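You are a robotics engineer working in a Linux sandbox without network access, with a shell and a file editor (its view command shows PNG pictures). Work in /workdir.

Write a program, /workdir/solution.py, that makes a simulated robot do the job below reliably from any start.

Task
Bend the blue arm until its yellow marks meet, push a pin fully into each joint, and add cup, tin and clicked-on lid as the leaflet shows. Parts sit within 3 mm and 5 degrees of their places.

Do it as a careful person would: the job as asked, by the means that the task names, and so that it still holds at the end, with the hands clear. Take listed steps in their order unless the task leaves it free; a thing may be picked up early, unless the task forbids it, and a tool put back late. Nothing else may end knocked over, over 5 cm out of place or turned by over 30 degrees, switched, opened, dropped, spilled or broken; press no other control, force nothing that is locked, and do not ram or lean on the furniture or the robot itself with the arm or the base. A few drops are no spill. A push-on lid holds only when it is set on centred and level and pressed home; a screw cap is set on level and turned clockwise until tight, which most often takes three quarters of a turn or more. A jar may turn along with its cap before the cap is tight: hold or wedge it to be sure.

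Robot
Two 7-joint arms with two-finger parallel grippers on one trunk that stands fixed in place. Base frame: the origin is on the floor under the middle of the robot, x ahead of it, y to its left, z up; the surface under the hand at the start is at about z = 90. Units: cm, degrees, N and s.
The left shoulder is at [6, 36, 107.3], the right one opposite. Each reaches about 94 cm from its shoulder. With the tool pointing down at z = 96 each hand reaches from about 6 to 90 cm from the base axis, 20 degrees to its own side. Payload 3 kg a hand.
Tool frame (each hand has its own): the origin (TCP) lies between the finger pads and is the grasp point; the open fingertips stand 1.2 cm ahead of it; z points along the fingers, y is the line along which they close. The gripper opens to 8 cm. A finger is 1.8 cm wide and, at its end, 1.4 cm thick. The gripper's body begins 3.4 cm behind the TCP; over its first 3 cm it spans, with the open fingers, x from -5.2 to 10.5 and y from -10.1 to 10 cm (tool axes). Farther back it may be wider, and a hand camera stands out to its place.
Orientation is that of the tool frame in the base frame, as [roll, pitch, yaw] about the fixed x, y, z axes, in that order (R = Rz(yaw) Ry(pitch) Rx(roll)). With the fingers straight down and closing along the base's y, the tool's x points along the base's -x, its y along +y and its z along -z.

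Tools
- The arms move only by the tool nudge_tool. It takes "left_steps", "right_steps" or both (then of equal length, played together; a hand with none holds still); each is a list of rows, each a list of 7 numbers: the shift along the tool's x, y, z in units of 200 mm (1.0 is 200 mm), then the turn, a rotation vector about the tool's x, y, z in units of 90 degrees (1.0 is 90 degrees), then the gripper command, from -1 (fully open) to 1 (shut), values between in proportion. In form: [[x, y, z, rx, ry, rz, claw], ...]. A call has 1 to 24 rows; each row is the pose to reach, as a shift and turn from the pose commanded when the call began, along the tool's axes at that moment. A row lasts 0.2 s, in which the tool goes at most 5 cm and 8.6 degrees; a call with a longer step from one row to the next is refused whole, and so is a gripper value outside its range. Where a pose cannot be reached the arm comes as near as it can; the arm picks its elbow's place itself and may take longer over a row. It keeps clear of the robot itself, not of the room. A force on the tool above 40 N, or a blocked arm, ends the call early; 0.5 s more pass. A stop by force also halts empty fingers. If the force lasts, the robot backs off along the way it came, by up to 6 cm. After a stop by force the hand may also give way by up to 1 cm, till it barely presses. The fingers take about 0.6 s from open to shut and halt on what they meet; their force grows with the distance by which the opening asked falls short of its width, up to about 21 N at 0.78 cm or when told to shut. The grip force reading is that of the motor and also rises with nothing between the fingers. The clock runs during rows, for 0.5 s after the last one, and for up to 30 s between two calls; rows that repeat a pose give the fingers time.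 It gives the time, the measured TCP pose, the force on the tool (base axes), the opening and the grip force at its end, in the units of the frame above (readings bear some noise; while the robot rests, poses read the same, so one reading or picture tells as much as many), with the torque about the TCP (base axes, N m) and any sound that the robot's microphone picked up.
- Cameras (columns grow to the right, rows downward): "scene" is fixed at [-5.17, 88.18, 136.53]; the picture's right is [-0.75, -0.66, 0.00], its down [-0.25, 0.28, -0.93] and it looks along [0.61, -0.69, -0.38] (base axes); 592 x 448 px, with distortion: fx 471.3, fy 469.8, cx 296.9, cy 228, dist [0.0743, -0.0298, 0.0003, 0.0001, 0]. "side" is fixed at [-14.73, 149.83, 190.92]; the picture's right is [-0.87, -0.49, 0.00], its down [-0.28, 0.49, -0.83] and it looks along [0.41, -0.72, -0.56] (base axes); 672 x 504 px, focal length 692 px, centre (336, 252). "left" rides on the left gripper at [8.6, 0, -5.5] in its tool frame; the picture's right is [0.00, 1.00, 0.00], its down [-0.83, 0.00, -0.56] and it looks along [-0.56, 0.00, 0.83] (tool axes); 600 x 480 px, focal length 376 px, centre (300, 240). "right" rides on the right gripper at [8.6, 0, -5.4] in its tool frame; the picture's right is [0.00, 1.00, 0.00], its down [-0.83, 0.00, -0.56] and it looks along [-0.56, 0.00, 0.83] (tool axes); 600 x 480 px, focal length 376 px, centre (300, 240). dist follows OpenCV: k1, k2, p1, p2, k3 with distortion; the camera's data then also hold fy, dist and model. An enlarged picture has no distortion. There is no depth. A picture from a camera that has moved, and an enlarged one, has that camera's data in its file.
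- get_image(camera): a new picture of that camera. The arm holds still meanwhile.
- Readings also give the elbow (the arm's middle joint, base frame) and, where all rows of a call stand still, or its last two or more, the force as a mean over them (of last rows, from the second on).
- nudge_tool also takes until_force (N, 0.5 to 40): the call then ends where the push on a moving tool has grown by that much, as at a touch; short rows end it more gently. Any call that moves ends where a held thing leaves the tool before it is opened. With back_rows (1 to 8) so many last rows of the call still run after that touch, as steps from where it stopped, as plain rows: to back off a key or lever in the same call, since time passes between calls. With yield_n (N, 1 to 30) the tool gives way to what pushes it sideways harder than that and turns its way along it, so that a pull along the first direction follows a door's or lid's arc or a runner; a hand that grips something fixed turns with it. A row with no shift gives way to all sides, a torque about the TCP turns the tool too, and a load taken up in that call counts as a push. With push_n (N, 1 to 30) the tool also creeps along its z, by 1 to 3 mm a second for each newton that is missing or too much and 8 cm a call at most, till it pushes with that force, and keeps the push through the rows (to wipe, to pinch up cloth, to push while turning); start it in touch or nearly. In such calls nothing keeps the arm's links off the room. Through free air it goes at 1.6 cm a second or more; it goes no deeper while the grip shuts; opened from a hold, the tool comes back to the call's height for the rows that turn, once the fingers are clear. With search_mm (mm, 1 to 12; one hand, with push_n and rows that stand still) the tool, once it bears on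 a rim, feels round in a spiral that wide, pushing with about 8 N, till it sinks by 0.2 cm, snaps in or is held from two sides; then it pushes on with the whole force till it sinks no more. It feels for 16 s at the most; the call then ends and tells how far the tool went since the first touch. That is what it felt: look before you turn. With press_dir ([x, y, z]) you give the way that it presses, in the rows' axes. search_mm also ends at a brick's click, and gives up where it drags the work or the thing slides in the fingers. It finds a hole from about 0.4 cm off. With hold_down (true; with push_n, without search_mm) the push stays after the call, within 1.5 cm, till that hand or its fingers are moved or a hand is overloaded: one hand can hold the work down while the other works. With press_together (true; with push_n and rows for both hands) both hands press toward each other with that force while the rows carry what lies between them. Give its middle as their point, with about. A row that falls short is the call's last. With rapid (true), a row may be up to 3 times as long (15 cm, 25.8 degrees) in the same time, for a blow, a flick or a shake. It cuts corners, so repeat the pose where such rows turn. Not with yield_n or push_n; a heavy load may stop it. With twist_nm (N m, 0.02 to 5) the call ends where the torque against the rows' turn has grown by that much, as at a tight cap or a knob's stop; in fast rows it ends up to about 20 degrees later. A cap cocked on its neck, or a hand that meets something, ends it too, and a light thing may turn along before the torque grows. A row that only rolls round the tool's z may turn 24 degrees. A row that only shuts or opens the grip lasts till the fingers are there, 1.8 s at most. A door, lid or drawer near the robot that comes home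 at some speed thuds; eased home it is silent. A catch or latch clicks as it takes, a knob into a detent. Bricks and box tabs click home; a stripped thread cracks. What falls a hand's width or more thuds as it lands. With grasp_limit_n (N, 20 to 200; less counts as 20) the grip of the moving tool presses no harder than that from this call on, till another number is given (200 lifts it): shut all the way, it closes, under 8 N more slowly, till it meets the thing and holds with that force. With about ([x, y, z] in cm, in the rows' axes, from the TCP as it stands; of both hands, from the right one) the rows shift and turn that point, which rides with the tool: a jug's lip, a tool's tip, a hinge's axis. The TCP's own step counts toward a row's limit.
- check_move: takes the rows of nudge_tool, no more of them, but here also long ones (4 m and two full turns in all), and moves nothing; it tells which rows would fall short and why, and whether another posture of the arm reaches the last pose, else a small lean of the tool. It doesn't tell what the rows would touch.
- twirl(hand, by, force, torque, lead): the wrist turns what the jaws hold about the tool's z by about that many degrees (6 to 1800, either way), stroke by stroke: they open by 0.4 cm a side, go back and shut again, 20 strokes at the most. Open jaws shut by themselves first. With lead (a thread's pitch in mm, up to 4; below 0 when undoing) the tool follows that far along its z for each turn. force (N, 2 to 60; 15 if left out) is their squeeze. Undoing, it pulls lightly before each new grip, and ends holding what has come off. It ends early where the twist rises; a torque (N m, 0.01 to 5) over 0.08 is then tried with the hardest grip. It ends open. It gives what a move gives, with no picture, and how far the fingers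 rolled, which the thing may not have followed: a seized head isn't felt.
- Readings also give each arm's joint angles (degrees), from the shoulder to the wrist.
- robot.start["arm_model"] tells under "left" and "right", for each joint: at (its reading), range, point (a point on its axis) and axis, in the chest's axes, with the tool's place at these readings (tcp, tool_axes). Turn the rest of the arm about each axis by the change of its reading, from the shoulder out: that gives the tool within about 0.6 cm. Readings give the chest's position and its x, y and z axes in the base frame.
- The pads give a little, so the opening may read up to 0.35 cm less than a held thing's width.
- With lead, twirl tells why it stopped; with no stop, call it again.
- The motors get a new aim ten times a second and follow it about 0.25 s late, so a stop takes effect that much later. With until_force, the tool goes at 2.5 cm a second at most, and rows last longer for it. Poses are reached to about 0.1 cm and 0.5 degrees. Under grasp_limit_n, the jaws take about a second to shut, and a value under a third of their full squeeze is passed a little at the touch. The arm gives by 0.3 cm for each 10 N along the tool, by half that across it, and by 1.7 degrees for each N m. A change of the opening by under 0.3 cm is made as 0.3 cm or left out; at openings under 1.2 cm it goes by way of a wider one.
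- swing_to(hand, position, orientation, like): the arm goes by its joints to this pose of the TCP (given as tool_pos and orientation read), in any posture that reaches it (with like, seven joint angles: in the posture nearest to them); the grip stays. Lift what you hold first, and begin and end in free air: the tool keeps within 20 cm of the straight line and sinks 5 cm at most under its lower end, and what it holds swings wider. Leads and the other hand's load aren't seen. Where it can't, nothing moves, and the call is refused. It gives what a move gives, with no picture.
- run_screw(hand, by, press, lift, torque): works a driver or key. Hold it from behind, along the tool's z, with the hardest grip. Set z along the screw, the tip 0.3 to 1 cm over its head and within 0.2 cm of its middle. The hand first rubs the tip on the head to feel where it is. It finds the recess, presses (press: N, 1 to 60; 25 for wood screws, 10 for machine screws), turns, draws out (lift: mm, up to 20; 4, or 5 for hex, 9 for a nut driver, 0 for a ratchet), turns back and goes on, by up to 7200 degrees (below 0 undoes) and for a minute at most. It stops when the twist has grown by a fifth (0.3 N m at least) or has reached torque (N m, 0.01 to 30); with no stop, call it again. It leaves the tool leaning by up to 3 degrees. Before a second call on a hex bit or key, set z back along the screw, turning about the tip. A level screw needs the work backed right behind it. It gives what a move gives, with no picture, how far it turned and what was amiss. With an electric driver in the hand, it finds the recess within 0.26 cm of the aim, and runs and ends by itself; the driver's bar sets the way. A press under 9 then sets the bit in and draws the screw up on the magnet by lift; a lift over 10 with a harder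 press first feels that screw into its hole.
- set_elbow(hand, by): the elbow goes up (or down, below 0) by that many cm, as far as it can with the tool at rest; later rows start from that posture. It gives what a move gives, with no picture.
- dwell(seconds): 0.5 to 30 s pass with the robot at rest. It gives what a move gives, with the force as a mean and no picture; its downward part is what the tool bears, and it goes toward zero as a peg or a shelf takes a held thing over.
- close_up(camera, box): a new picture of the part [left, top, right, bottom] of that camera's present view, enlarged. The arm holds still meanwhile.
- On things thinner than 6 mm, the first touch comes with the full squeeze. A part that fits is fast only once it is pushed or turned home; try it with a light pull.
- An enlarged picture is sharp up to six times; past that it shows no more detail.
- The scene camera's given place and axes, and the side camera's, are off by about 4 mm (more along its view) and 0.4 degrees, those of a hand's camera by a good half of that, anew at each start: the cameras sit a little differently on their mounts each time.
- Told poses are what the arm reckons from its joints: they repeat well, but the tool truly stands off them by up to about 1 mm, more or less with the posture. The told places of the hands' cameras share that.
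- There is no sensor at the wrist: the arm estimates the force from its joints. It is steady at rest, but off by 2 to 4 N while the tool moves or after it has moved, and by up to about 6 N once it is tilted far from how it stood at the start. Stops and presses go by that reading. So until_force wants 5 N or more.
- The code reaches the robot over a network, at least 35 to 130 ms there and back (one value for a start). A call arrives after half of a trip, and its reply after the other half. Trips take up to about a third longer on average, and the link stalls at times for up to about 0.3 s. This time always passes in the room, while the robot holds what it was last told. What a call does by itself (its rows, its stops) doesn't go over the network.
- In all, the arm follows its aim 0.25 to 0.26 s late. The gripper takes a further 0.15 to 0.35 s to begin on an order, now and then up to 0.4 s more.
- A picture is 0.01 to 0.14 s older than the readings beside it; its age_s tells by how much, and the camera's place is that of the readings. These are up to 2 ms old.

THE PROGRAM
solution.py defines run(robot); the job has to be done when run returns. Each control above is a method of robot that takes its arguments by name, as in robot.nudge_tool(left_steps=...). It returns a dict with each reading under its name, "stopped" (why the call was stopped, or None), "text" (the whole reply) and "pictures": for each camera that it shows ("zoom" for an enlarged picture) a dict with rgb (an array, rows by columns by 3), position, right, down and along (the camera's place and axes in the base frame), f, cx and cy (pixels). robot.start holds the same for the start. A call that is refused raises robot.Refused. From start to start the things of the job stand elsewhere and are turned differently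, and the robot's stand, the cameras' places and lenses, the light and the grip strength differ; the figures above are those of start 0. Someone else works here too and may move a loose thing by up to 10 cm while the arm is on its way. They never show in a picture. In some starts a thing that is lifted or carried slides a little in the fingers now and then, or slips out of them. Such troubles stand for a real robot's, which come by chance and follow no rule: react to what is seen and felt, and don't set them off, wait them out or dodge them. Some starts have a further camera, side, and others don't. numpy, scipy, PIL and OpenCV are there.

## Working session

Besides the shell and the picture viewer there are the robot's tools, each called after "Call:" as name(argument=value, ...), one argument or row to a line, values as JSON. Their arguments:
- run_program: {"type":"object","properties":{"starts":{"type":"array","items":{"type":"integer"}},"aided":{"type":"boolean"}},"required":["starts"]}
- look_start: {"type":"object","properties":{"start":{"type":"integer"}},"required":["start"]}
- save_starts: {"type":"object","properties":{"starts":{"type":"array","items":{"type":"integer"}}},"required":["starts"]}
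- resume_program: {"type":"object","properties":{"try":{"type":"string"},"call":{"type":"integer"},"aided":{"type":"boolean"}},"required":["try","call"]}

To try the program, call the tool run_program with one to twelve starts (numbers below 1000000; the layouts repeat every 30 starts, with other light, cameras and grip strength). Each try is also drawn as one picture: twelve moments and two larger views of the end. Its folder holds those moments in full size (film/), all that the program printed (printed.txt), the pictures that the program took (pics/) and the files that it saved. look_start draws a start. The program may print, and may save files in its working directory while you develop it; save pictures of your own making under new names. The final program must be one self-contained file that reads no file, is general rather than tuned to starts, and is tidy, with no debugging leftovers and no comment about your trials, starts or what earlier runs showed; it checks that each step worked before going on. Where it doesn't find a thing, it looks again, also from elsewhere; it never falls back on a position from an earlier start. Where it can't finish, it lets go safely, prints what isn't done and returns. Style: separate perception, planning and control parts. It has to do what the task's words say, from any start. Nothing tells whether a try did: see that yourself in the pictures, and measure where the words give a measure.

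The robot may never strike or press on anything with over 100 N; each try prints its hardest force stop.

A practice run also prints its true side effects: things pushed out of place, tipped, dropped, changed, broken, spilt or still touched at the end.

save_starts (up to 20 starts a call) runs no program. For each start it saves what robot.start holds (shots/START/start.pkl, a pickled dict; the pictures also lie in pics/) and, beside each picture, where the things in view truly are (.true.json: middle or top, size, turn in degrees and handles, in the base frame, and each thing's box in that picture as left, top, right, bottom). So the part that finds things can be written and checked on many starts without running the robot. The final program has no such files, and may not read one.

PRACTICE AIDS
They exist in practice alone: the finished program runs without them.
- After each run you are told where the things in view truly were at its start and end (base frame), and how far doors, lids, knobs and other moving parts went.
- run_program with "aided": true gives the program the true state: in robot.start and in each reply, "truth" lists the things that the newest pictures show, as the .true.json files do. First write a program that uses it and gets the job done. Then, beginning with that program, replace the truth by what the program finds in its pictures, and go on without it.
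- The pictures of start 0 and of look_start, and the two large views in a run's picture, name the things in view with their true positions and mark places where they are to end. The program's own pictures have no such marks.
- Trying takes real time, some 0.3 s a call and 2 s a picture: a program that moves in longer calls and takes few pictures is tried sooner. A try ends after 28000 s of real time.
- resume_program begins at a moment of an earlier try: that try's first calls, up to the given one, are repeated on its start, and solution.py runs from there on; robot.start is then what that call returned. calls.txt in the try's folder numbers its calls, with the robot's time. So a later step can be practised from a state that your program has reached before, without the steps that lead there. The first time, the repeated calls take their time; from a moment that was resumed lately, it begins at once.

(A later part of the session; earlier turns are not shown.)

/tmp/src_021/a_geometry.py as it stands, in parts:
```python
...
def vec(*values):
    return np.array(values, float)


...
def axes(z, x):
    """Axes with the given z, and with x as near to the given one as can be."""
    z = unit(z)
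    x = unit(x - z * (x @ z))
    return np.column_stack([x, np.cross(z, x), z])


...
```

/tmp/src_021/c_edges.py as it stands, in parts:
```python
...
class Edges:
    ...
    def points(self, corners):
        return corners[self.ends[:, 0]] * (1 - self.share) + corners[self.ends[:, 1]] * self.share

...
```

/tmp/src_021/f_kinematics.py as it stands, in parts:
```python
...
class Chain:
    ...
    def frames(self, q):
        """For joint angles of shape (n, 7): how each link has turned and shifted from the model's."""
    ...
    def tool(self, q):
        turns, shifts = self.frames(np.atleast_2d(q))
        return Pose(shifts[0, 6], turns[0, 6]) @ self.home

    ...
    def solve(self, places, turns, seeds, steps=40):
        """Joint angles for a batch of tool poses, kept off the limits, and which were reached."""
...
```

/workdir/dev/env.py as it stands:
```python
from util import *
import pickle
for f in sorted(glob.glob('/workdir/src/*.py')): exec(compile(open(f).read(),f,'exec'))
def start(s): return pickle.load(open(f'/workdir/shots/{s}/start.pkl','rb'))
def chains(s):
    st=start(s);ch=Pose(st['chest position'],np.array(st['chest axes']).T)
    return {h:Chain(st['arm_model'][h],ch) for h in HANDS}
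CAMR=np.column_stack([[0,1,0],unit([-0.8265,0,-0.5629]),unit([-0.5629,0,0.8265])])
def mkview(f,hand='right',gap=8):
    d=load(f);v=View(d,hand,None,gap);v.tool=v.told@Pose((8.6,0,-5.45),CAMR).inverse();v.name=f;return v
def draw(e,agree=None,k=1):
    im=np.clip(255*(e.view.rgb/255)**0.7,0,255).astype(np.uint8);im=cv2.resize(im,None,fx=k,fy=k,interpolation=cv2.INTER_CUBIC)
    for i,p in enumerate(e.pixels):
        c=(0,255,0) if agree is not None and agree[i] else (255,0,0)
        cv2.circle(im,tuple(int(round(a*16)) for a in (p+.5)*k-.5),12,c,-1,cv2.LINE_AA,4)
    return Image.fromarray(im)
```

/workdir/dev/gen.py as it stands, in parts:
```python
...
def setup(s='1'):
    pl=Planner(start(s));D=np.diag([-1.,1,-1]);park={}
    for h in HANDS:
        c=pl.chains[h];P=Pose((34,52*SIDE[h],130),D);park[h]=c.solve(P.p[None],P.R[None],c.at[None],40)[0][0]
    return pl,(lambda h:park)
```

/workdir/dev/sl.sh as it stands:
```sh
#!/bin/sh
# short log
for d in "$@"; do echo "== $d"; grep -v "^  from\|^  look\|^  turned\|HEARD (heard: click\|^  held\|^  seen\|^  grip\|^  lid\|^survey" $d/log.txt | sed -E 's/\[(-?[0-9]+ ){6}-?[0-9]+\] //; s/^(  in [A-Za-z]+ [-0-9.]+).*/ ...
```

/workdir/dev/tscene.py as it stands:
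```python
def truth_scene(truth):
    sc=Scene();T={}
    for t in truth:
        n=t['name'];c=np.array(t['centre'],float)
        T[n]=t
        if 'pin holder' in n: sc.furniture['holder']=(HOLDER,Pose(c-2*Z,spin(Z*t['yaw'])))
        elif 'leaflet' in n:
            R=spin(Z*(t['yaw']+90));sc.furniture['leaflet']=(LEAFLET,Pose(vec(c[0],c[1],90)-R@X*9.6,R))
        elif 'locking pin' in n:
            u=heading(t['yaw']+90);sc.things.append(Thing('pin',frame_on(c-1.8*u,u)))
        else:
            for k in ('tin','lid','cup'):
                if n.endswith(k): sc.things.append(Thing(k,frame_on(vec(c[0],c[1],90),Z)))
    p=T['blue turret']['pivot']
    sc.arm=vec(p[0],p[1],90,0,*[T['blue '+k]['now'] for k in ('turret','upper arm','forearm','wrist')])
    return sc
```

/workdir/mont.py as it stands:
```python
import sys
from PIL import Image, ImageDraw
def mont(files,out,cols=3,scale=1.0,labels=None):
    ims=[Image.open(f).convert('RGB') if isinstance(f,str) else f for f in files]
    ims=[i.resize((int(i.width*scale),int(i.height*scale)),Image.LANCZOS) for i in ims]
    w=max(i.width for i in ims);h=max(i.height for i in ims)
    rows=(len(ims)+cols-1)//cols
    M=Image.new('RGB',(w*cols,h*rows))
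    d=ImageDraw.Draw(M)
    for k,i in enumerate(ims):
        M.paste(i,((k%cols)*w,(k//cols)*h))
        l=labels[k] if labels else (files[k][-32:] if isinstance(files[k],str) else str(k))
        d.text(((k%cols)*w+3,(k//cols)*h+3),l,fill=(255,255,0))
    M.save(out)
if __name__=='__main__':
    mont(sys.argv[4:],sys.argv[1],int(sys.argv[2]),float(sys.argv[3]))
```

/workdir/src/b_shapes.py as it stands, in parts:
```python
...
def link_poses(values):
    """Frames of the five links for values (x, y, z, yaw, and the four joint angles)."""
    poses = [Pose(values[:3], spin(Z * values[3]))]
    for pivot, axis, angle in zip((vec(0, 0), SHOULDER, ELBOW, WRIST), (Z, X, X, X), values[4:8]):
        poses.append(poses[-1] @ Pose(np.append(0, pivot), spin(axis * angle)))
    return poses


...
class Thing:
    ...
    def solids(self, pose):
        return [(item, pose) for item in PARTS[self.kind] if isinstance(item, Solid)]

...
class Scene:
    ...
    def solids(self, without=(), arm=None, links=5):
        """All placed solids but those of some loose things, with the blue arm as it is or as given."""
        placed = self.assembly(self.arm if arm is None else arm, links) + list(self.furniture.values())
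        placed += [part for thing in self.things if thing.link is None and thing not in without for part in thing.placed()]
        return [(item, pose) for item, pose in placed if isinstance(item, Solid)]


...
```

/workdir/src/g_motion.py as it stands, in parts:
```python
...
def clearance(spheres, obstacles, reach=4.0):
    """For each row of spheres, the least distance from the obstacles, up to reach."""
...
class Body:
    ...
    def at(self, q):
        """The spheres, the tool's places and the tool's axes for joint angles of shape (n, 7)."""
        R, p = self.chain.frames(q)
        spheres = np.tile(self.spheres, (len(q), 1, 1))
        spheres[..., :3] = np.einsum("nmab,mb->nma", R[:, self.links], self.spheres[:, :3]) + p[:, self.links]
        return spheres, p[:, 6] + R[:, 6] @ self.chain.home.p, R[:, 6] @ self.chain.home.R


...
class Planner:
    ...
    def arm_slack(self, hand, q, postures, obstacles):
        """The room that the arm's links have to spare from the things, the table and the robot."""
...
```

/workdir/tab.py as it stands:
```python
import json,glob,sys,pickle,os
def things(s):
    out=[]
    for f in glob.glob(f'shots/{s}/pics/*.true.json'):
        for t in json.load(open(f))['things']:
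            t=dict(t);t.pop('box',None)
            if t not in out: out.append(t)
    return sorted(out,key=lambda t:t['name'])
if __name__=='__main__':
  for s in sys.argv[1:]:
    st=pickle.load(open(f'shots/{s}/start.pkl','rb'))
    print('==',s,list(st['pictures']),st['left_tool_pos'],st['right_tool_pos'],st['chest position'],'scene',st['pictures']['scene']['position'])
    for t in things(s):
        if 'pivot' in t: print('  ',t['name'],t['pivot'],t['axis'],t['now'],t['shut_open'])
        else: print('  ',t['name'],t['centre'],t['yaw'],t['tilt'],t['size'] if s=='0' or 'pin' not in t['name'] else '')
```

Call:
run_program(
  starts=[0,5,6,7],
  aided=true,
)

```text
start 0: the program ran to its end; ended at 541 s after 250 calls; force stops 0; side effects: arm pin elbow is still touched; picture: runs/023_start0/film.png
truly, at the start (base frame, cm): red locking pin middle [48.0, 55.5, 90.8], turned 44.0 degrees; red locking pin middle [64.1, 44.1, 90.8], turned 178.0 degrees; red locking pin middle [59.4, 33.7, 90.8], turned 0.0 degrees; red locking pin middle [50.5, -4.6, 90.8], turned -49.0 degrees; small shaker tin middle [46.9, -13.7, 93.5], turned -75.0 degrees; small orange cup middle [44.6, -31.4, 92.6], turned 42.0 degrees; small shaker lid middle [55.5, -18.7, 91.7], turned 108.0 degrees; blue wrist middle [70.9, -5.6, 105.1], turned to 45.0 degrees (shut -45.0, open 75.0); blue forearm middle [69.1, 2.4, 108.7], turned to -60.0 degrees (shut -90.0, open 15.0); pin holder middle [55.0, 41.0, 92.0], turned -90.0 degrees; blue upper arm middle [60.6, 12.4, 105.8], turned to 30.0 degrees (shut -30.0, open 45.0); blue turret middle [59.0, 18.8, 96.9], turned to 30.0 degrees (shut -45.0, open 60.0); leaflet middle [79.7, 41.4, 103.3], turned -98.0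 degrees
truly, at the end (base frame, cm): red locking pin middle [57.2, 18.8, 102.4], turned -91.0 degrees; red locking pin middle [57.3, 13.3, 118.3], turned -89.0 degrees; red locking pin middle [36.0, 5.6, 98.6], turned 47.0 degrees; red locking pin middle [55.6, 23.2, 94.1], turned 80.0 degrees; small shaker tin middle [46.9, -13.7, 93.5], turned -75.0 degrees; small orange cup middle [44.6, -31.4, 92.6], turned 42.0 degrees; small shaker lid middle [55.5, -18.7, 91.7], turned 108.0 degrees; blue wrist middle [57.5, 3.3, 105.0], turned to 0.1 degrees (shut -45.0, open 75.0); blue upper arm middle [57.3, 15.6, 108.3], turned to -0.1 degrees (shut -30.0, open 45.0); blue turret middle [59.1, 18.5, 96.9], turned to 1.1 degrees (shut -45.0, open 60.0); blue forearm middle [59.8, 8.7, 111.0], turned to 0.2 degrees (shut -90.0, open 15.0); pin holder middle [55.0, 41.0, 92.0], turned -90.0 degrees
truly, parts that move: blue wrist turns from -45 (shut) to 75 (open) degrees: 45 at the start, 0.1 to 45 on the way, 0.1 at the end; blue forearm turns from -90 (shut) to 15 (open) degrees: -60 at the start, -60 to 0.2 on the way, 0.2 at the end; blue upper arm turns from -30 (shut) to 45 (open) degrees: 30 at the start, -0.2 to 30.1 on the way, -0.1 at the end; blue turret turns from -45 (shut) to 60 (open) degrees: 30 at the start, -0.2 to 30.5 on the way, 1.1 at the end
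Turret pin: the pin did not go in.
Turret pin: the way is no longer free.
Shoulder pin: the way is no longer free.
Wrist pin: the way is no longer free.
Wrist pin: there is no way to put the pin down.
Wrist pin: there is no way to put the pin down.
Wrist pin: there is no way to put the pin down.
Wrist pin: there is no way to put the pin down.
Wrist pin: there is no way to put the pin down.
Wrist pin: there is no way to put the pin down.
Wrist pin: there is no way to put the pin down.
Wrist pin: there is no way to put the pin down.
Wrist pin: there is no way to put the pin down.
Wrist pin: there is no way to put the pin down.
Not done: wrist pin, tin, lid, cup.

start 5: the program ran to its end; ended at 405 s after 188 calls; force stops 0; side effects: arm pin elbow is still touched; picture: runs/023_start5/film.png
truly, at the start (base frame, cm): red locking pin middle [71.1, 10.8, 90.8], turned 107.0 degrees; red locking pin middle [52.4, 7.6, 91.1], turned 163.0 degrees; red locking pin middle [42.3, -4.2, 90.8], turned 35.0 degrees; red locking pin middle [70.2, 20.0, 90.8], turned 55.0 degrees; small shaker tin middle [65.9, -29.9, 93.5], turned 95.0 degrees; small orange cup middle [56.6, -40.3, 92.6], turned -55.0 degrees; small shaker lid middle [65.9, -38.6, 91.7], turned 166.0 degrees; blue upper arm middle [60.6, -7.6, 105.8], turned to 30.0 degrees (shut -30.0, open 45.0); blue wrist middle [70.9, -25.6, 105.1], turned to 45.0 degrees (shut -45.0, open 75.0); blue turret middle [59.0, -1.2, 96.9], turned to 30.0 degrees (shut -45.0, open 60.0); blue forearm middle [69.1, -17.6, 108.7], turned to -60.0 degrees (shut -90.0, open 15.0); pin holder middle [55.0, 21.0, 92.0], turned -90.0 degrees; leaflet middle [88.0, 14.3, 103.3], turned -84.0 degrees
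truly, at the end (base frame, cm): red locking pin middle [57.2, -1.2, 102.4], turned -91.0 degrees; red locking pin middle [52.4, 7.6, 91.1], turned 163.0 degrees; red locking pin middle [42.3, -4.2, 100.8], turned 35.0 degrees; red locking pin middle [55.6, 3.2, 94.1], turned 31.0 degrees; small shaker tin middle [65.9, -29.9, 93.5], turned 95.0 degrees; small orange cup middle [56.6, -40.3, 92.6], turned -55.0 degrees; small shaker lid middle [65.9, -38.6, 91.7], turned 166.0 degrees; blue upper arm middle [57.2, -4.3, 108.3], turned to -0.0 degrees (shut -30.0, open 45.0); blue turret middle [59.1, -1.5, 96.9], turned to -0.4 degrees (shut -45.0, open 60.0); blue wrist middle [57.1, -16.7, 105.0], turned to 0.3 degrees (shut -45.0, open 75.0); blue forearm middle [59.5, -11.3, 111.0], turned to 0.0 degrees (shut -90.0, open 15.0); pin holder middle [55.0, 21.0, 92.0], turned -90.0 degrees
truly, parts that move: blue upper arm turns from -30 (shut) to 45 (open) degrees: 30 at the start, -0.2 to 30.1 on the way, -0 at the end; blue wrist turns from -45 (shut) to 75 (open) degrees: 45 at the start, 0.3 to 45 on the way, 0.3 at the end; blue turret turns from -45 (shut) to 60 (open) degrees: 30 at the start, -0.6 to 30.2 on the way, -0.4 at the end; blue forearm turns from -90 (shut) to 15 (open) degrees: -60 at the start, -60 to 0.3 on the way, 0 at the end
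Elbow pin: the way is no longer free.
Elbow pin: there is no way to put the pin down.
Elbow pin: there is no way to put the pin down.
Elbow pin: there is no way to put the pin down.
Elbow pin: there is no way to put the pin down.
Elbow pin: there is no way to put the pin down.
Elbow pin: there is no way to put the pin down.
Elbow pin: there is no way to put the pin down.
Elbow pin: there is no way to put the pin down.
Elbow pin: there is no way to put the pin down.
Elbow pin: there is no way to put the pin down.
Elbow pin: there is no way to put the pin down.
Not done: elbow pin, wrist pin, tin, lid, cup.

start 6: the program ran to its end; ended at 767 s after 305 calls; force stops 0; side effects: none; picture: runs/023_start6/film.png
truly, at the start (base frame, cm): red locking pin middle [44.0, 1.0, 90.8], turned -57.0 degrees; red locking pin middle [37.7, 16.7, 90.8], turned 137.0 degrees; red locking pin middle [73.6, -0.4, 90.8], turned 167.0 degrees; red locking pin middle [46.2, -10.3, 90.8], turned 42.0 degrees; small shaker tin middle [67.6, -49.0, 93.5], turned 66.0 degrees; small orange cup middle [50.4, -33.0, 92.6], turned -144.0 degrees; small shaker lid middle [71.6, -36.9, 91.7], turned -157.0 degrees; blue upper arm middle [65.6, -7.6, 105.8], turned to 30.0 degrees (shut -30.0, open 45.0); blue turret middle [64.0, -1.2, 96.9], turned to 30.0 degrees (shut -45.0, open 60.0); pin holder middle [60.0, 21.0, 92.0], turned -90.0 degrees; blue forearm middle [74.1, -17.6, 108.7], turned to -60.0 degrees (shut -90.0, open 15.0); blue wrist middle [75.9, -25.6, 105.1], turned to 45.0 degrees (shut -45.0, open 75.0); leaflet middle [90.1, 20.7, 103.3], turned -82.0 degrees
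truly, at the end (base frame, cm): red locking pin middle [60.7, 3.2, 94.1], turned 56.0 degrees; red locking pin middle [61.7, -1.3, 102.4], turned -87.0 degrees; red locking pin middle [79.7, -2.4, 90.8], turned 168.0 degrees; red locking pin middle [60.7, -7.8, 117.8], turned 85.0 degrees; small shaker tin middle [67.6, -49.0, 93.5], turned 66.0 degrees; small orange cup middle [50.4, -33.0, 92.6], turned -144.0 degrees; small shaker lid middle [71.6, -36.9, 91.7], turned -157.0 degrees
truly, parts that move: blue upper arm turns from -30 (shut) to 45 (open) degrees: 30 at the start, -0.2 to 30.2 on the way, 4 at the end; blue turret turns from -45 (shut) to 60 (open) degrees: 30 at the start, -1.3 to 30.4 on the way, -1.1 at the end; blue forearm turns from -90 (shut) to 15 (open) degrees: -60 at the start, -60 to 3.4 on the way, -0.1 at the end; blue wrist turns from -45 (shut) to 75 (open) degrees: 45 at the start, -0.4 to 45.1 on the way, 0.1 at the end
Wrist pin: the hand met something at the pin.
Wrist pin: the hand met something at the pin.
Wrist pin: the hand met something at the pin.
Wrist pin: the hand met something at the pin.
Wrist pin: the hand met something at the pin.
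Wrist pin: the hand met something at the pin.
Wrist pin: the hand met something at the pin.
Wrist pin: the hand met something at the pin.
Wrist pin: the hand met something at the pin.
Wrist pin: the hand met something at the pin.
Wrist pin: the hand met something at the pin.
Not done: wrist pin, tin, lid, cup.

start 7: the program ran to its end; ended at 373 s after 171 calls; force stops 0; side effects: arm pin shoulder is still touched; picture: runs/023_start7/film.png
truly, at the start (base frame, cm): red locking pin middle [46.7, 6.1, 90.8], turned -21.0 degrees; red locking pin middle [61.9, 16.4, 90.8], turned 80.0 degrees; red locking pin middle [60.4, 40.9, 90.8], turned 69.0 degrees; red locking pin middle [41.7, 31.5, 90.8], turned -53.0 degrees; small shaker tin middle [60.2, -25.8, 93.5], turned -130.0 degrees; small orange cup middle [66.8, -41.0, 92.6], turned -48.0 degrees; small shaker lid middle [70.8, -31.9, 91.7], turned -55.0 degrees; blue upper arm middle [65.6, -2.6, 105.8], turned to 30.0 degrees (shut -30.0, open 45.0); blue forearm middle [74.1, -12.6, 108.7], turned to -60.0 degrees (shut -90.0, open 15.0); blue turret middle [64.0, 3.8, 96.9], turned to 30.0 degrees (shut -45.0, open 60.0); blue wrist middle [75.9, -20.6, 105.1], turned to 45.0 degrees (shut -45.0, open 75.0); pin holder middle [62.0, 26.0, 92.0], turned -81.0 degrees; leaflet middle [83.1, 28.0, 103.3], turned -81.0 degrees
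truly, at the end (base frame, cm): red locking pin middle [62.2, 3.8, 102.4], turned -90.0 degrees; red locking pin middle [61.9, 16.4, 100.8], turned 80.0 degrees; red locking pin middle [62.3, -1.8, 118.2], turned -89.0 degrees; red locking pin middle [60.6, 8.2, 94.1], turned 48.0 degrees; small shaker tin middle [60.2, -25.8, 93.5], turned -130.0 degrees; small orange cup middle [66.8, -41.0, 92.6], turned -48.0 degrees; small shaker lid middle [70.8, -31.9, 91.7], turned -55.0 degrees; pin holder middle [62.0, 26.0, 92.0], turned -81.0 degrees; blue turret middle [64.1, 3.5, 96.9], turned to 1.1 degrees (shut -45.0, open 60.0); blue upper arm middle [62.3, 0.6, 108.3], turned to 0.2 degrees (shut -30.0, open 45.0); leaflet middle [83.1, 28.0, 103.3], turned -81.0 degrees; blue forearm middle [64.8, -6.4, 111.0], turned to -0.2 degrees (shut -90.0, open 15.0); blue wrist middle [62.5, -11.9, 105.0], turned to 0.1 degrees (shut -45.0, open 75.0)
truly, parts that move: blue upper arm turns from -30 (shut) to 45 (open) degrees: 30 at the start, -0.1 to 30.3 on the way, 0.2 at the end; blue forearm turns from -90 (shut) to 15 (open) degrees: -60 at the start, -60 to -0.2 on the way, -0.2 at the end; blue turret turns from -45 (shut) to 60 (open) degrees: 30 at the start, -0.2 to 30 on the way, 1.1 at the end; blue wrist turns from -45 (shut) to 75 (open) degrees: 45 at the start, 0.1 to 45 on the way, 0.1 at the end
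Wrist pin: there is no way to put the pin down.
Wrist pin: there is no way to put the pin down.
Wrist pin: there is no way to put the pin down.
Wrist pin: there is no way to put the pin down.
Wrist pin: there is no way to put the pin down.
Wrist pin: there is no way to put the pin down.
Wrist pin: there is no way to put the pin down.
Wrist pin: there is no way to put the pin down.
Wrist pin: there is no way to put the pin down.
Wrist pin: there is no way to put the pin down.
Wrist pin: there is no way to put the pin down.
Wrist pin: there is no way to put the pin down.
Not done: wrist pin, tin, lid, cup.
```

```bash
cd /workdir; sh dev/sl.sh runs/023_start0 runs/023_start5 runs/023_start7 runs/023_start6| sed 's/\( SETBACK there is no way to put the pin down\)\{2,\}/ NOWAY.../' | awk '!s[substr($0,1,45)]++'; for s in 0 5 7; do grep "^  held" runs/023_start$s/log.txt | tail -2; done
```

```text
== runs/023_start0
bend 0 left bend 1 left bend 2 right bend 3 right
pick pin [49.19 -5.71 90.80] right 3.06 [-0.97 -0.00 0.26] 1.60 (0 0) place pin 2.21 (210 1 1.00) [55.69 23.25 95.93] in True 2.51 felt 0.93 [-0.16 0.33 0.93] [-3.00 0.50 0.20] SETBACK the pin did not go in place pin 1.95 (210 1 1.00) [55.57 23.12 95.96] SETBACK the way is no longer free place pin 2.85 (195 1 2.00) [55.59 23.14 95.95] in False -0.02 pressed False 0.05
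pick pin [49.32 54.14 90.80] left 1.12 [1.00 0.00 0.00] 1.60 (0 0) SETBACK the way is no longer free
pick pin [49.18 54.15 90.80] left 1.18 [-1.00 -0.00 -0.00] 1.60 (0 0) place pin 3.84 (300 0 1.00) [55.47 18.84 102.40] in False -0.01 pressed True 0.06
pick pin [64.12 45.80 90.80] left 1.42 [-0.00 -1.00 -0.00] 5.40 (15 0) place pin 3.59 (345 0 0.00) [34.73 15.81 90.80] in False 0.01
pick pin [34.65 15.72 90.80] right 0.83 [-1.00 -0.00 -0.00] 1.60 (0 0) place pin 1.52 (15 0 1.00) [55.51 13.37 118.29] in True 2.60 felt -1.01 [1.01 0.06 0.10] [-2.40 -2.40 1.00] pressed True 0.03
shove pin [59.38 31.92 90.80] left 3.89 [4.53 5.34 0.00] 8.00 [-0.15 -0.15 -0.98] shoved False [4.92 5.77 0.02] [0.50 -1.90 -1.80]
pick pin [64.17 36.37 90.80] left 3.97 [1.00 0.00 0.00] 0.60 (0 0) place pin 4.71 (0 0 0.00) [37.27 4.23 90.80] SETBACK the way is no longer free NOWAY...
== runs/023_start5
bend 0 right bend 1 left bend 2 right bend 3 right
pick pin [71.74 19.01 90.80] left 0.72 [0.97 0.00 -0.26] 1.60 (0 0) place pin 5.40 (0 0 0.00) [37.80 -18.00 90.80] in False 0.00
pick pin [37.75 -17.71 90.80] right 1.07 [-0.97 -0.00 0.26] 1.60 (0 0) place pin 1.85 (225 1 1.00) [55.76 3.26 95.98] in False 0.00 pressed True 0.14
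pick pin [72.86 11.26 90.80] left 2.31 [0.97 0.00 0.26] 1.60 (0 0) place pin 2.67 (330 0 1.50) [55.56 -1.16 102.39] in True 2.05 felt -0.27 [0.27 0.08 0.20] [-2.90 0.10 1.40] pressed True 0.05
pick pin [53.00 9.24 90.80] right 4.08 [1.00 0.00 0.00] 1.60 (0 0) SETBACK the way is no longer free
pick pin [43.19 -5.63 90.80] right 1.25 [0.00 1.00 0.00] 5.40 (0 0) NOWAY...
== runs/023_start7
pick pin [40.35 30.45 90.80] right 0.86 [-0.97 -0.00 0.26] 1.60 (0 0) place pin 1.94 (225 1 1.00) [60.64 8.16 95.93] in False 0.03 pressed True 0.07
pick pin [46.21 4.53 90.80] right 1.12 [-0.97 -0.00 0.26] 1.60 (0 0) place pin 1.78 (330 0 1.50) [60.48 3.85 102.34] in False 0.00 pressed True 0.22
pick pin [61.91 40.25 90.80] left 2.68 [1.00 0.00 0.00] 1.60 (0 0) place pin 1.76 (0 0 1.00) [60.50 -1.72 118.24] in False -0.04 pressed True -0.09
pick pin [63.71 16.18 90.80] left 3.65 [-0.00 -1.00 -0.00] 5.40 (0 0) NOWAY...
== runs/023_start6
pick pin [42.40 0.20 90.80] right 0.73 [-0.97 -0.00 0.26] 1.60 (0 0) place pin 1.93 (225 1 1.00) [60.63 3.25 95.90] in False 0.04 pressed True 0.06
pick pin [38.84 17.97 90.80] right 1.05 [-0.97 -0.00 0.26] 1.60 (0 0) place pin 2.35 (315 0 1.50) [60.50 -1.11 102.36] in False -0.01 pressed True 0.22
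pick pin [47.40 -11.63 90.80] right 1.30 [-1.00 -0.00 -0.00] 1.60 (0 0) place pin 1.94 (30 0 1.00) [60.51 -6.61 118.21] in False -0.00 pressed True -0.03
shove pin [74.01 1.38 90.80] left 7.19 [4.67 -5.22 0.00] 8.00 [-0.17 -0.62 -0.77] shoved False [5.05 -5.67 0.02] [3.60 2.10 0.20]
shove pin [80.04 -0.61 90.80] left 3.96 [-2.64 6.48 0.00] 0.00 [0.24 -0.24 -0.94] SETBACK the hand met something at the pin
shove pin [80.04 -0.59 90.80] left 4.05 [-2.59 6.50 0.00] 0.00 [0.17 -0.30 -0.94] SETBACK the hand met something at the pin
shove pin [80.02 -0.59 90.80] left 4.01 [-2.58 6.51 0.00] 0.00 [0.17 -0.30 -0.94] SETBACK the hand met something at the pin
shove pin [80.05 -0.62 90.80] left 4.19 [-2.64 6.48 0.00] 0.00 [0.17 -0.30 -0.94] SETBACK the hand met something at the pin
shove pin [80.06 -0.61 90.80] left 4.26 [-2.64 6.48 0.00] 0.00 [0.17 -0.30 -0.94] SETBACK the hand met something at the pin
shove pin [80.04 -0.59 90.80] left 4.10 [-2.64 6.48 0.00] 0.00 [0.17 -0.30 -0.94] SETBACK the hand met something at the pin
shove pin [80.04 -0.62 90.80] left 4.04 [-2.59 6.50 0.00] 0.00 [0.17 -0.30 -0.94] SETBACK the hand met something at the pin
shove pin [80.05 -0.59 90.80] left 4.13 [-2.65 6.48 0.00] 0.00 [0.24 -0.24 -0.94] SETBACK the hand met something at the pin
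shove pin [80.07 -0.63 90.80] left 4.24 [-2.68 6.47 0.00] 0.00 [0.17 -0.30 -0.94] SETBACK the hand met something at the pin
shove pin [80.02 -0.62 90.80] left 4.03 [-2.59 6.50 0.00] 0.00 [0.17 -0.30 -0.94] SETBACK the hand met something at the pin
shove pin [80.03 -0.61 90.80] left 3.99 [-2.61 6.50 0.00] 0.00 [0.17 -0.30 -0.94] SETBACK the hand met something at the pin
  held 0.98 44 ([-2.88 -0.04 0.68] [1.00 -0.00 0.02]) true ([-1.09 -0.03 0.67] 39.00 90 model mid [-1.10 0.00 0.63])
  held 0.88 29 ([-2.64 -0.05 1.12] [0.97 -0.00 -0.23]) true ([-1.00 0.02 0.94] 47.00 100 model mid [-1.08 -0.05 0.71])
  held 1.00 107 ([-0.07 0.04 0.60] [0.98 0.01 0.22]) true ([1.57 0.07 1.22] -91.00 88 model mid [1.68 0.01 0.99])
  held 0.99 149 ([0.11 -1.69 0.57] [0.03 1.00 0.03]) true ([0.12 0.04 0.65] 35.00 90 model mid [-0.00 -0.00 0.63])
  held 0.99 112 ([-0.05 -0.10 0.57] [1.00 0.00 -0.01]) true ([1.71 0.02 0.61] -90.00 90 model mid [1.80 -0.13 0.64])
  held 0.91 121 ([0.08 1.81 0.52] [0.02 -1.00 0.02]) true ([-0.05 -0.03 0.62] 80.00 90 model mid [0.00 -0.00 0.63])
```

```bash
cd /workdir && grep -n "" runs/023_start0/log.txt | sed -n '/pick pin \[49.19/,/pressed/p' | cut -c1-210; grep -n "" runs/023_start6/log.txt | sed -n '/shove pin \[74/,$p' | head -24 | cut -c1-190; grep ^survey runs/023_start6/log.txt | grep -o "((holder.*"; ls runs/023_start6/film
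```

```text
34:pick pin [49.19 -5.71 90.80] right [40 -5 -6 138 4 32 -14] 3.06 [-0.97 -0.00 0.26] 1.60 (0 0)
35:  look True [58.53 18.64 90.02 0.03 0.02 -0.15 -0.39 1.37] 9 8 - - - 214 () (0.20 -0.20 -0.30 1.50)
36:  seen True [49.13 -5.68 90.80] [0.76 0.65 0.00]
37:  look True [58.47 18.64 90.04 0.03 0.03 -0.14 -0.39 1.37] 8 - - - - 98 () (0.20 -0.20 -0.30 1.50)
38:  seen True [49.08 -5.68 90.80] [0.76 0.66 0.00]
39:  grip 1.48 [-0.40 -1.20 2.60]
40:  look True [58.51 18.63 90.03 0.03 0.04 -0.12 -0.40 1.37] 9 9 - - - 199 () (0.20 -0.20 -0.30 1.50)
41:  held 1.00 58 ([0.06 0.05 0.76] [-0.97 -0.00 0.24]) true ([-1.58 -0.07 1.24] -49.00 90 model mid [-1.70 0.00 1.19])
42:place pin [74 53 -10 59 -66 89 -68] 2.21 (210 1 1.00) [55.69 23.25 95.93]
43:  look True [58.52 18.44 90.06 0.08 0.13 -0.11 -0.40 1.46] 9 8 9 6 - 275 () (0.20 -0.20 -0.30 1.50)
44:  held 0.95 60 ([0.08 0.07 0.80] [-0.97 -0.01 0.24]) true ([-1.64 -0.00 1.16] 59.00 0 model mid [-1.69 0.04 1.20])
45:  look True [58.51 18.45 90.06 0.09 0.14 -0.11 -0.40 1.47] 9 8 8 - - 176 () (0.20 -0.20 -0.30 1.50)
46:  held 1.00 71 ([0.07 0.06 0.78] [-0.98 -0.01 0.18]) true ([-1.68 0.00 1.19] 59.00 0 model mid [-1.66 0.06 1.24])
47:  in True 2.51 [-2.50 1.40 0.60] [55.57 23.12 95.96]
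48:  felt 0.93 [-0.16 0.33 0.93] [-3.00 0.50 0.20]
49:  HEARD (heard: click)
50:SETBACK the pin did not go in
51:place pin [75 54 -12 59 -69 90 -67] 1.95 (210 1 1.00) [55.57 23.12 95.96]
52:  look True [58.53 18.48 90.03 0.10 0.00 0.17 -0.28 1.45] 9 8 9 5 - 284 () (-0.20 -0.00 -0.10 0.80)
53:  held 0.90 65 ([0.10 0.06 0.82] [-0.98 -0.00 0.19]) true ([-1.61 -0.01 1.23] 63.00 4 model mid [-1.70 0.04 1.10])
54:  look True [58.51 18.46 90.05 0.11 -0.01 0.15 -0.27 1.44] 9 8 8 - - 210 () (-0.20 -0.00 -0.10 0.80)
55:  held 0.90 75 ([0.11 0.06 0.84] [-0.99 -0.01 0.11]) true ([-1.54 -0.01 1.21] 63.00 3 model mid [-1.67 0.06 1.16])
56:SETBACK the way is no longer free
57:place pin [78 41 -14 84 -82 75 -57] 2.85 (195 1 2.00) [55.59 23.14 95.95]
58:  look True [58.55 18.52 90.07 0.11 0.02 0.17 -0.29 1.45] 9 9 9 - - 218 () (-0.20 -0.00 -0.10 0.80)
59:  held 1.00 66 ([0.12 0.03 0.85] [-0.97 -0.00 0.23]) true ([-1.50 0.05 1.21] 78.00 8 model mid [-1.68 0.04 1.03])
60:  look True [58.50 18.51 90.03 0.11 0.02 0.15 -0.28 1.44] 9 9 9 - - 173 () (-0.20 -0.00 -0.10 0.80)
61:  held 1.00 73 ([0.09 0.04 0.81] [-0.99 -0.01 0.17]) true ([-1.49 0.07 1.16] 78.00 1 model mid [-1.63 0.02 1.27])
62:  in False -0.02 [-3.30 1.40 0.50] [55.58 23.19 95.93]
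63:  pressed False 0.05 [-5.60 -0.60 17.80]
92:shove pin [74.01 1.38 90.80] left [14 36 5 75 40 72 -191] 7.19 [4.67 -5.22 0.00] 8.00 [-0.17 -0.62 -0.77]
93:  look True [63.41 -1.42 90.04 -0.05 0.71 0.00 -0.16 -0.01] 9 9 9 9 - - - 6 317 () (0.90 0.00 -0.10 -0.10)
94:  shoved False [5.05 -5.67 0.02] [3.60 2.10 0.20]
95:  from left [66.47 -6.11 124.80] [13 49 30 37 0 90 73] 1.52
96:  look True [63.51 -1.45 89.93 -0.06 0.69 0.01 -0.17 -0.02] 9 - - - - - - 9 162 () (0.90 0.00 -0.10 -0.10)
97:  from left [67.46 -2.51 124.80] [8 47 30 42 2 89 70] 0.44
98:  look True [63.51 -1.43 89.97 -0.06 0.68 0.02 -0.18 -0.03] 8 - - - - - - 9 222 () (0.90 0.00 -0.10 -0.10)
99:shove pin [80.04 -0.61 90.80] left [2 65 57 49 -49 64 86] 3.96 [-2.64 6.48 0.00] 0.00 [0.24 -0.24 -0.94]
100:  look False [63.51 -1.43 89.97 -0.06 0.68 0.02 -0.18 -0.03] - - - - - - - - 7 () (0.90 0.70 -0.10 -0.10)
101:SETBACK the hand met something at the pin
102:  from left [67.51 -2.47 124.80] [2 53 52 40 -16 91 75] 0.59
103:  look True [63.49 -1.40 89.99 -0.05 0.67 0.02 -0.18 -0.03] 8 - - - - - - 1 180 () (-0.90 4.00 0.30 -0.00)
104:shove pin [80.04 -0.59 90.80] left [11 60 33 44 -19 64 61] 4.05 [-2.59 6.50 0.00] 0.00 [0.17 -0.30 -0.94]
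105:  look False [63.49 -1.40 89.99 -0.05 0.67 0.02 -0.18 -0.03] - - - - - - - - 6 () (-0.90 4.00 0.30 -0.00)
106:SETBACK the hand met something at the pin
107:  from left [67.40 -2.44 124.80] [6 48 37 42 -3 89 72] 0.57
108:  look True [63.47 -1.41 89.97 -0.05 0.67 0.02 -0.18 -0.03] 8 - - - - - - 0 178 () (-1.10 4.10 0.20 0.00)
109:shove pin [80.02 -0.59 90.80] left [10 61 37 44 -23 64 63] 4.01 [-2.58 6.51 0.00] 0.00 [0.17 -0.30 -0.94]
110:  look False [63.47 -1.41 89.97 -0.05 0.67 0.02 -0.18 -0.03] - - - - - - - - 7 () (-1.10 4.10 0.20 0.00)
111:SETBACK the hand met something at the pin
112:  from left [67.36 -2.60 124.80] [5 48 40 42 -6 89 73] 0.57
113:  look True [63.49 -1.42 89.98 -0.05 0.66 0.02 -0.18 -0.03] 8 - - - - - - 1 176 () (-1.10 3.90 3.40 -0.40)
114:shove pin [80.05 -0.62 90.80] left [13 59 28 44 -14 63 60] 4.19 [-2.64 6.48 0.00] 0.00 [0.17 -0.30 -0.94]
115:  look False [63.49 -1.42 89.98 -0.05 0.66 0.02 -0.18 -0.03] - - - - - - - - 5 () (-1.10 3.90 3.40 -0.40)
((holder [60.00 21.00 90.00] 90.00) (leaflet [80.74 21.65 90.00] 9.00))
00_0s.png
01_26s.png
02_76s.png
03_107s.png
04_142s.png
05_182s.png
06_231s.png
07_294s.png
08_366s.png
09_509s.png
10_632s.png
11_767s.png
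```

View /workdir/runs/023_start6/film.png

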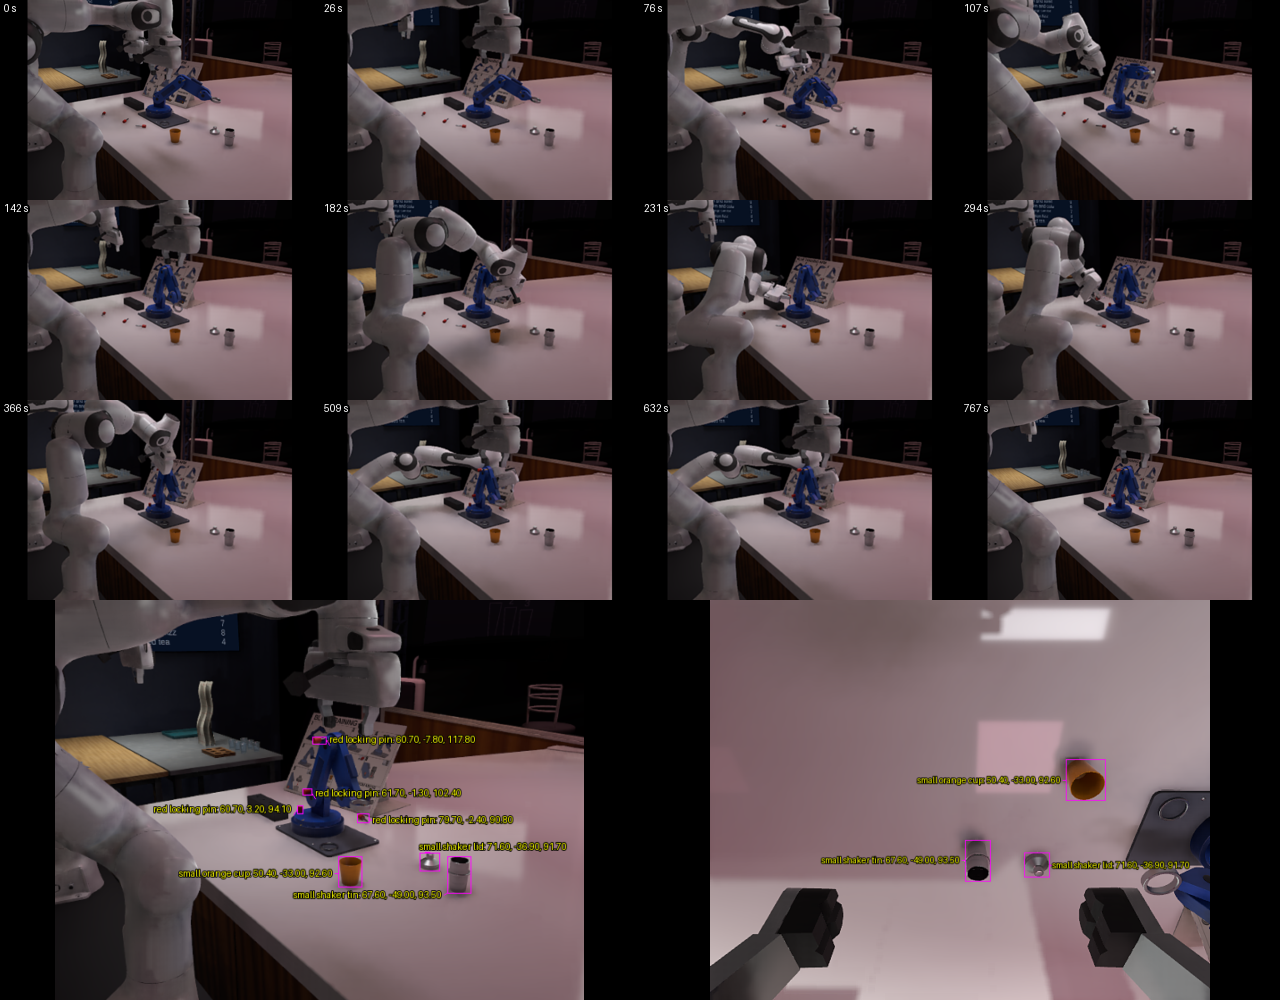

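```bash
cd /workdir/dev && cat > tq.py <<'E'
from gen import *
from tab import things
exec(open('/workdir/dev/tscene.py').read())
pl,post=setup('6');sc=truth_scene(things('6'));sc.arm[4:]=0
top=link_poses(sc.arm)[3](vec(0.9,0,0));print('elbow of blue',top)
for q in ([2,65,57,49,-49,64,86],[11,60,33,44,-19,64,61],[14,36,5,75,40,72,-191]):
    q=np.array([q],float);c=pl.chains['left'];b=pl.bodies['left'];P=c.tool(q)
    for dz in (0,4,7.5,10):
        q2,ok=c.solve((P.p-dz*Z)[None],P.R[None],q,4);sp=b.at(q2)[0][0]
        R,p=c.frames(q2);L=R[0,4].T@(top-p[0,4]);w=c.points[4];ahead=c.axes[4]*np.sign(c.axes[4]@(w-c.points[3]));side=c.axes[5]
        print(dz,q2[0].round(0),'slack',pl.arm_slack('left',q2,post('left'),sc.solids()).round(1),clearance(sp[b.near:b.far,None],sc.solids(),20.).round(0),'top in forearm: back %.1f side %.1f third %.1f'%(-(L-w)@ahead,(L-w)@side,(L-w)@np.cross(ahead,side)))
E
python3 tq.py; cd ..; grep -n "" runs/023_start6/calls.txt | sed -n '178,200p' | cut -d: -f2 | paste -sd';'; cat runs/023_start6/film/*.json 2>/dev/null | head -5; python3 mont.py /tmp/m.png 2 1 runs/023_start6/film/09_509s.png runs/023_start6/film/10_632s.png
```

```text
elbow of blue [ 64.4         -7.31434244 116.47477455]
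0 [  2.  65.  57.  49. -49.  64.  86.] slack [2.9] [20. 13. 20. 19. 20. 18. 11.  8.  6.  4.  4.  4.] top in forearm: back -5.9 side -14.1 third -1.4
4 [  1.  67.  56.  52. -50.  60.  87.] slack [2.] [19. 13. 19. 17. 17. 16. 10.  7.  5.  4.  3.  4.] top in forearm: back -5.6 side -14.2 third 3.1
7.5 [  0.  69.  55.  54. -51.  57.  88.] slack [1.6] [18. 13. 17. 15. 15. 13.  8.  6.  4.  4.  3.  4.] top in forearm: back -4.7 side -14.3 third 7.0
10 [  1.  71.  54.  54. -52.  54.  88.] slack [1.5] [17. 12. 16. 13. 13. 11.  7.  4.  3.  3.  3.  4.] top in forearm: back -3.9 side -14.3 third 9.6
0 [ 11.  60.  33.  44. -19.  64.  61.] slack [3.9] [19. 14. 20. 19. 20. 19. 12.  9.  6.  5.  6.  6.] top in forearm: back -3.6 side -15.0 third -4.3
4 [ 10.  61.  33.  49. -19.  59.  61.] slack [3.5] [19. 14. 20. 19. 18. 16. 11.  7.  5.  5.  5.  6.] top in forearm: back -3.1 side -15.7 third -0.0
7.5 [  9.  63.  32.  51. -20.  55.  61.] slack [2.7] [18. 13. 19. 16. 15. 13.  9.  6.  4.  5.  5.  6.] top in forearm: back -2.1 side -16.2 third 3.5
10 [  9.  64.  32.  52. -20.  53.  61.] slack [1.8] [17. 13. 17. 15. 13. 11.  7.  5.  3.  4.  5.  6.] top in forearm: back -1.1 side -16.6 third 5.9
0 [  14.   36.    5.   75.   40.   72. -191.] slack [4.8] [20. 20. 20. 20. 20. 20. 17. 18. 16. 16. 13. 13.] top in forearm: back -7.0 side -15.1 third -18.6
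4 [  14.   38.    5.   77.   41.   69. -194.] slack [4.8] [20. 20. 20. 20. 20. 17. 13. 16. 15. 15. 11. 11.] top in forearm: back -5.7 side -17.2 third -15.9
7.5 [  14.   40.    5.   79.   41.   66. -196.] slack [4.8] [20. 20. 20. 20. 19. 16. 11. 13. 14. 14. 10.  9.] top in forearm: back -4.2 side -19.0 third -13.7
10 [  14.   42.    6.   79.   42.   64. -198.] slack [4.8] [20. 20. 20. 20. 17. 14.  9. 10. 13. 12.  9.  8.] top in forearm: back -2.9 side -20.3 third -12.3
178 376.3 s get_image;179 381.1 s swing_to;180 383.8 s swing_to;181 383.9 s get_image;182 397.1 s swing_to;183 403.0 s swing_to;184 403.1 s get_image;185 409.0 s nudge_tool;186 410.4 s nudge_tool;187 415.8 s nudge_tool;188 418.0 s nudge_tool;189 422.6 s nudge_tool;190 427.2 s swing_to;191 430.8 s swing_to;192 433.3 s swing_to;193 435.0 s swing_to;194 435.1 s get_image;195 439.0 s swing_to;196 439.1 s get_image;197 452.1 s swing_to;198 453.5 s swing_to;199 453.6 s get_image;200 455.8 s nudge_tool
```

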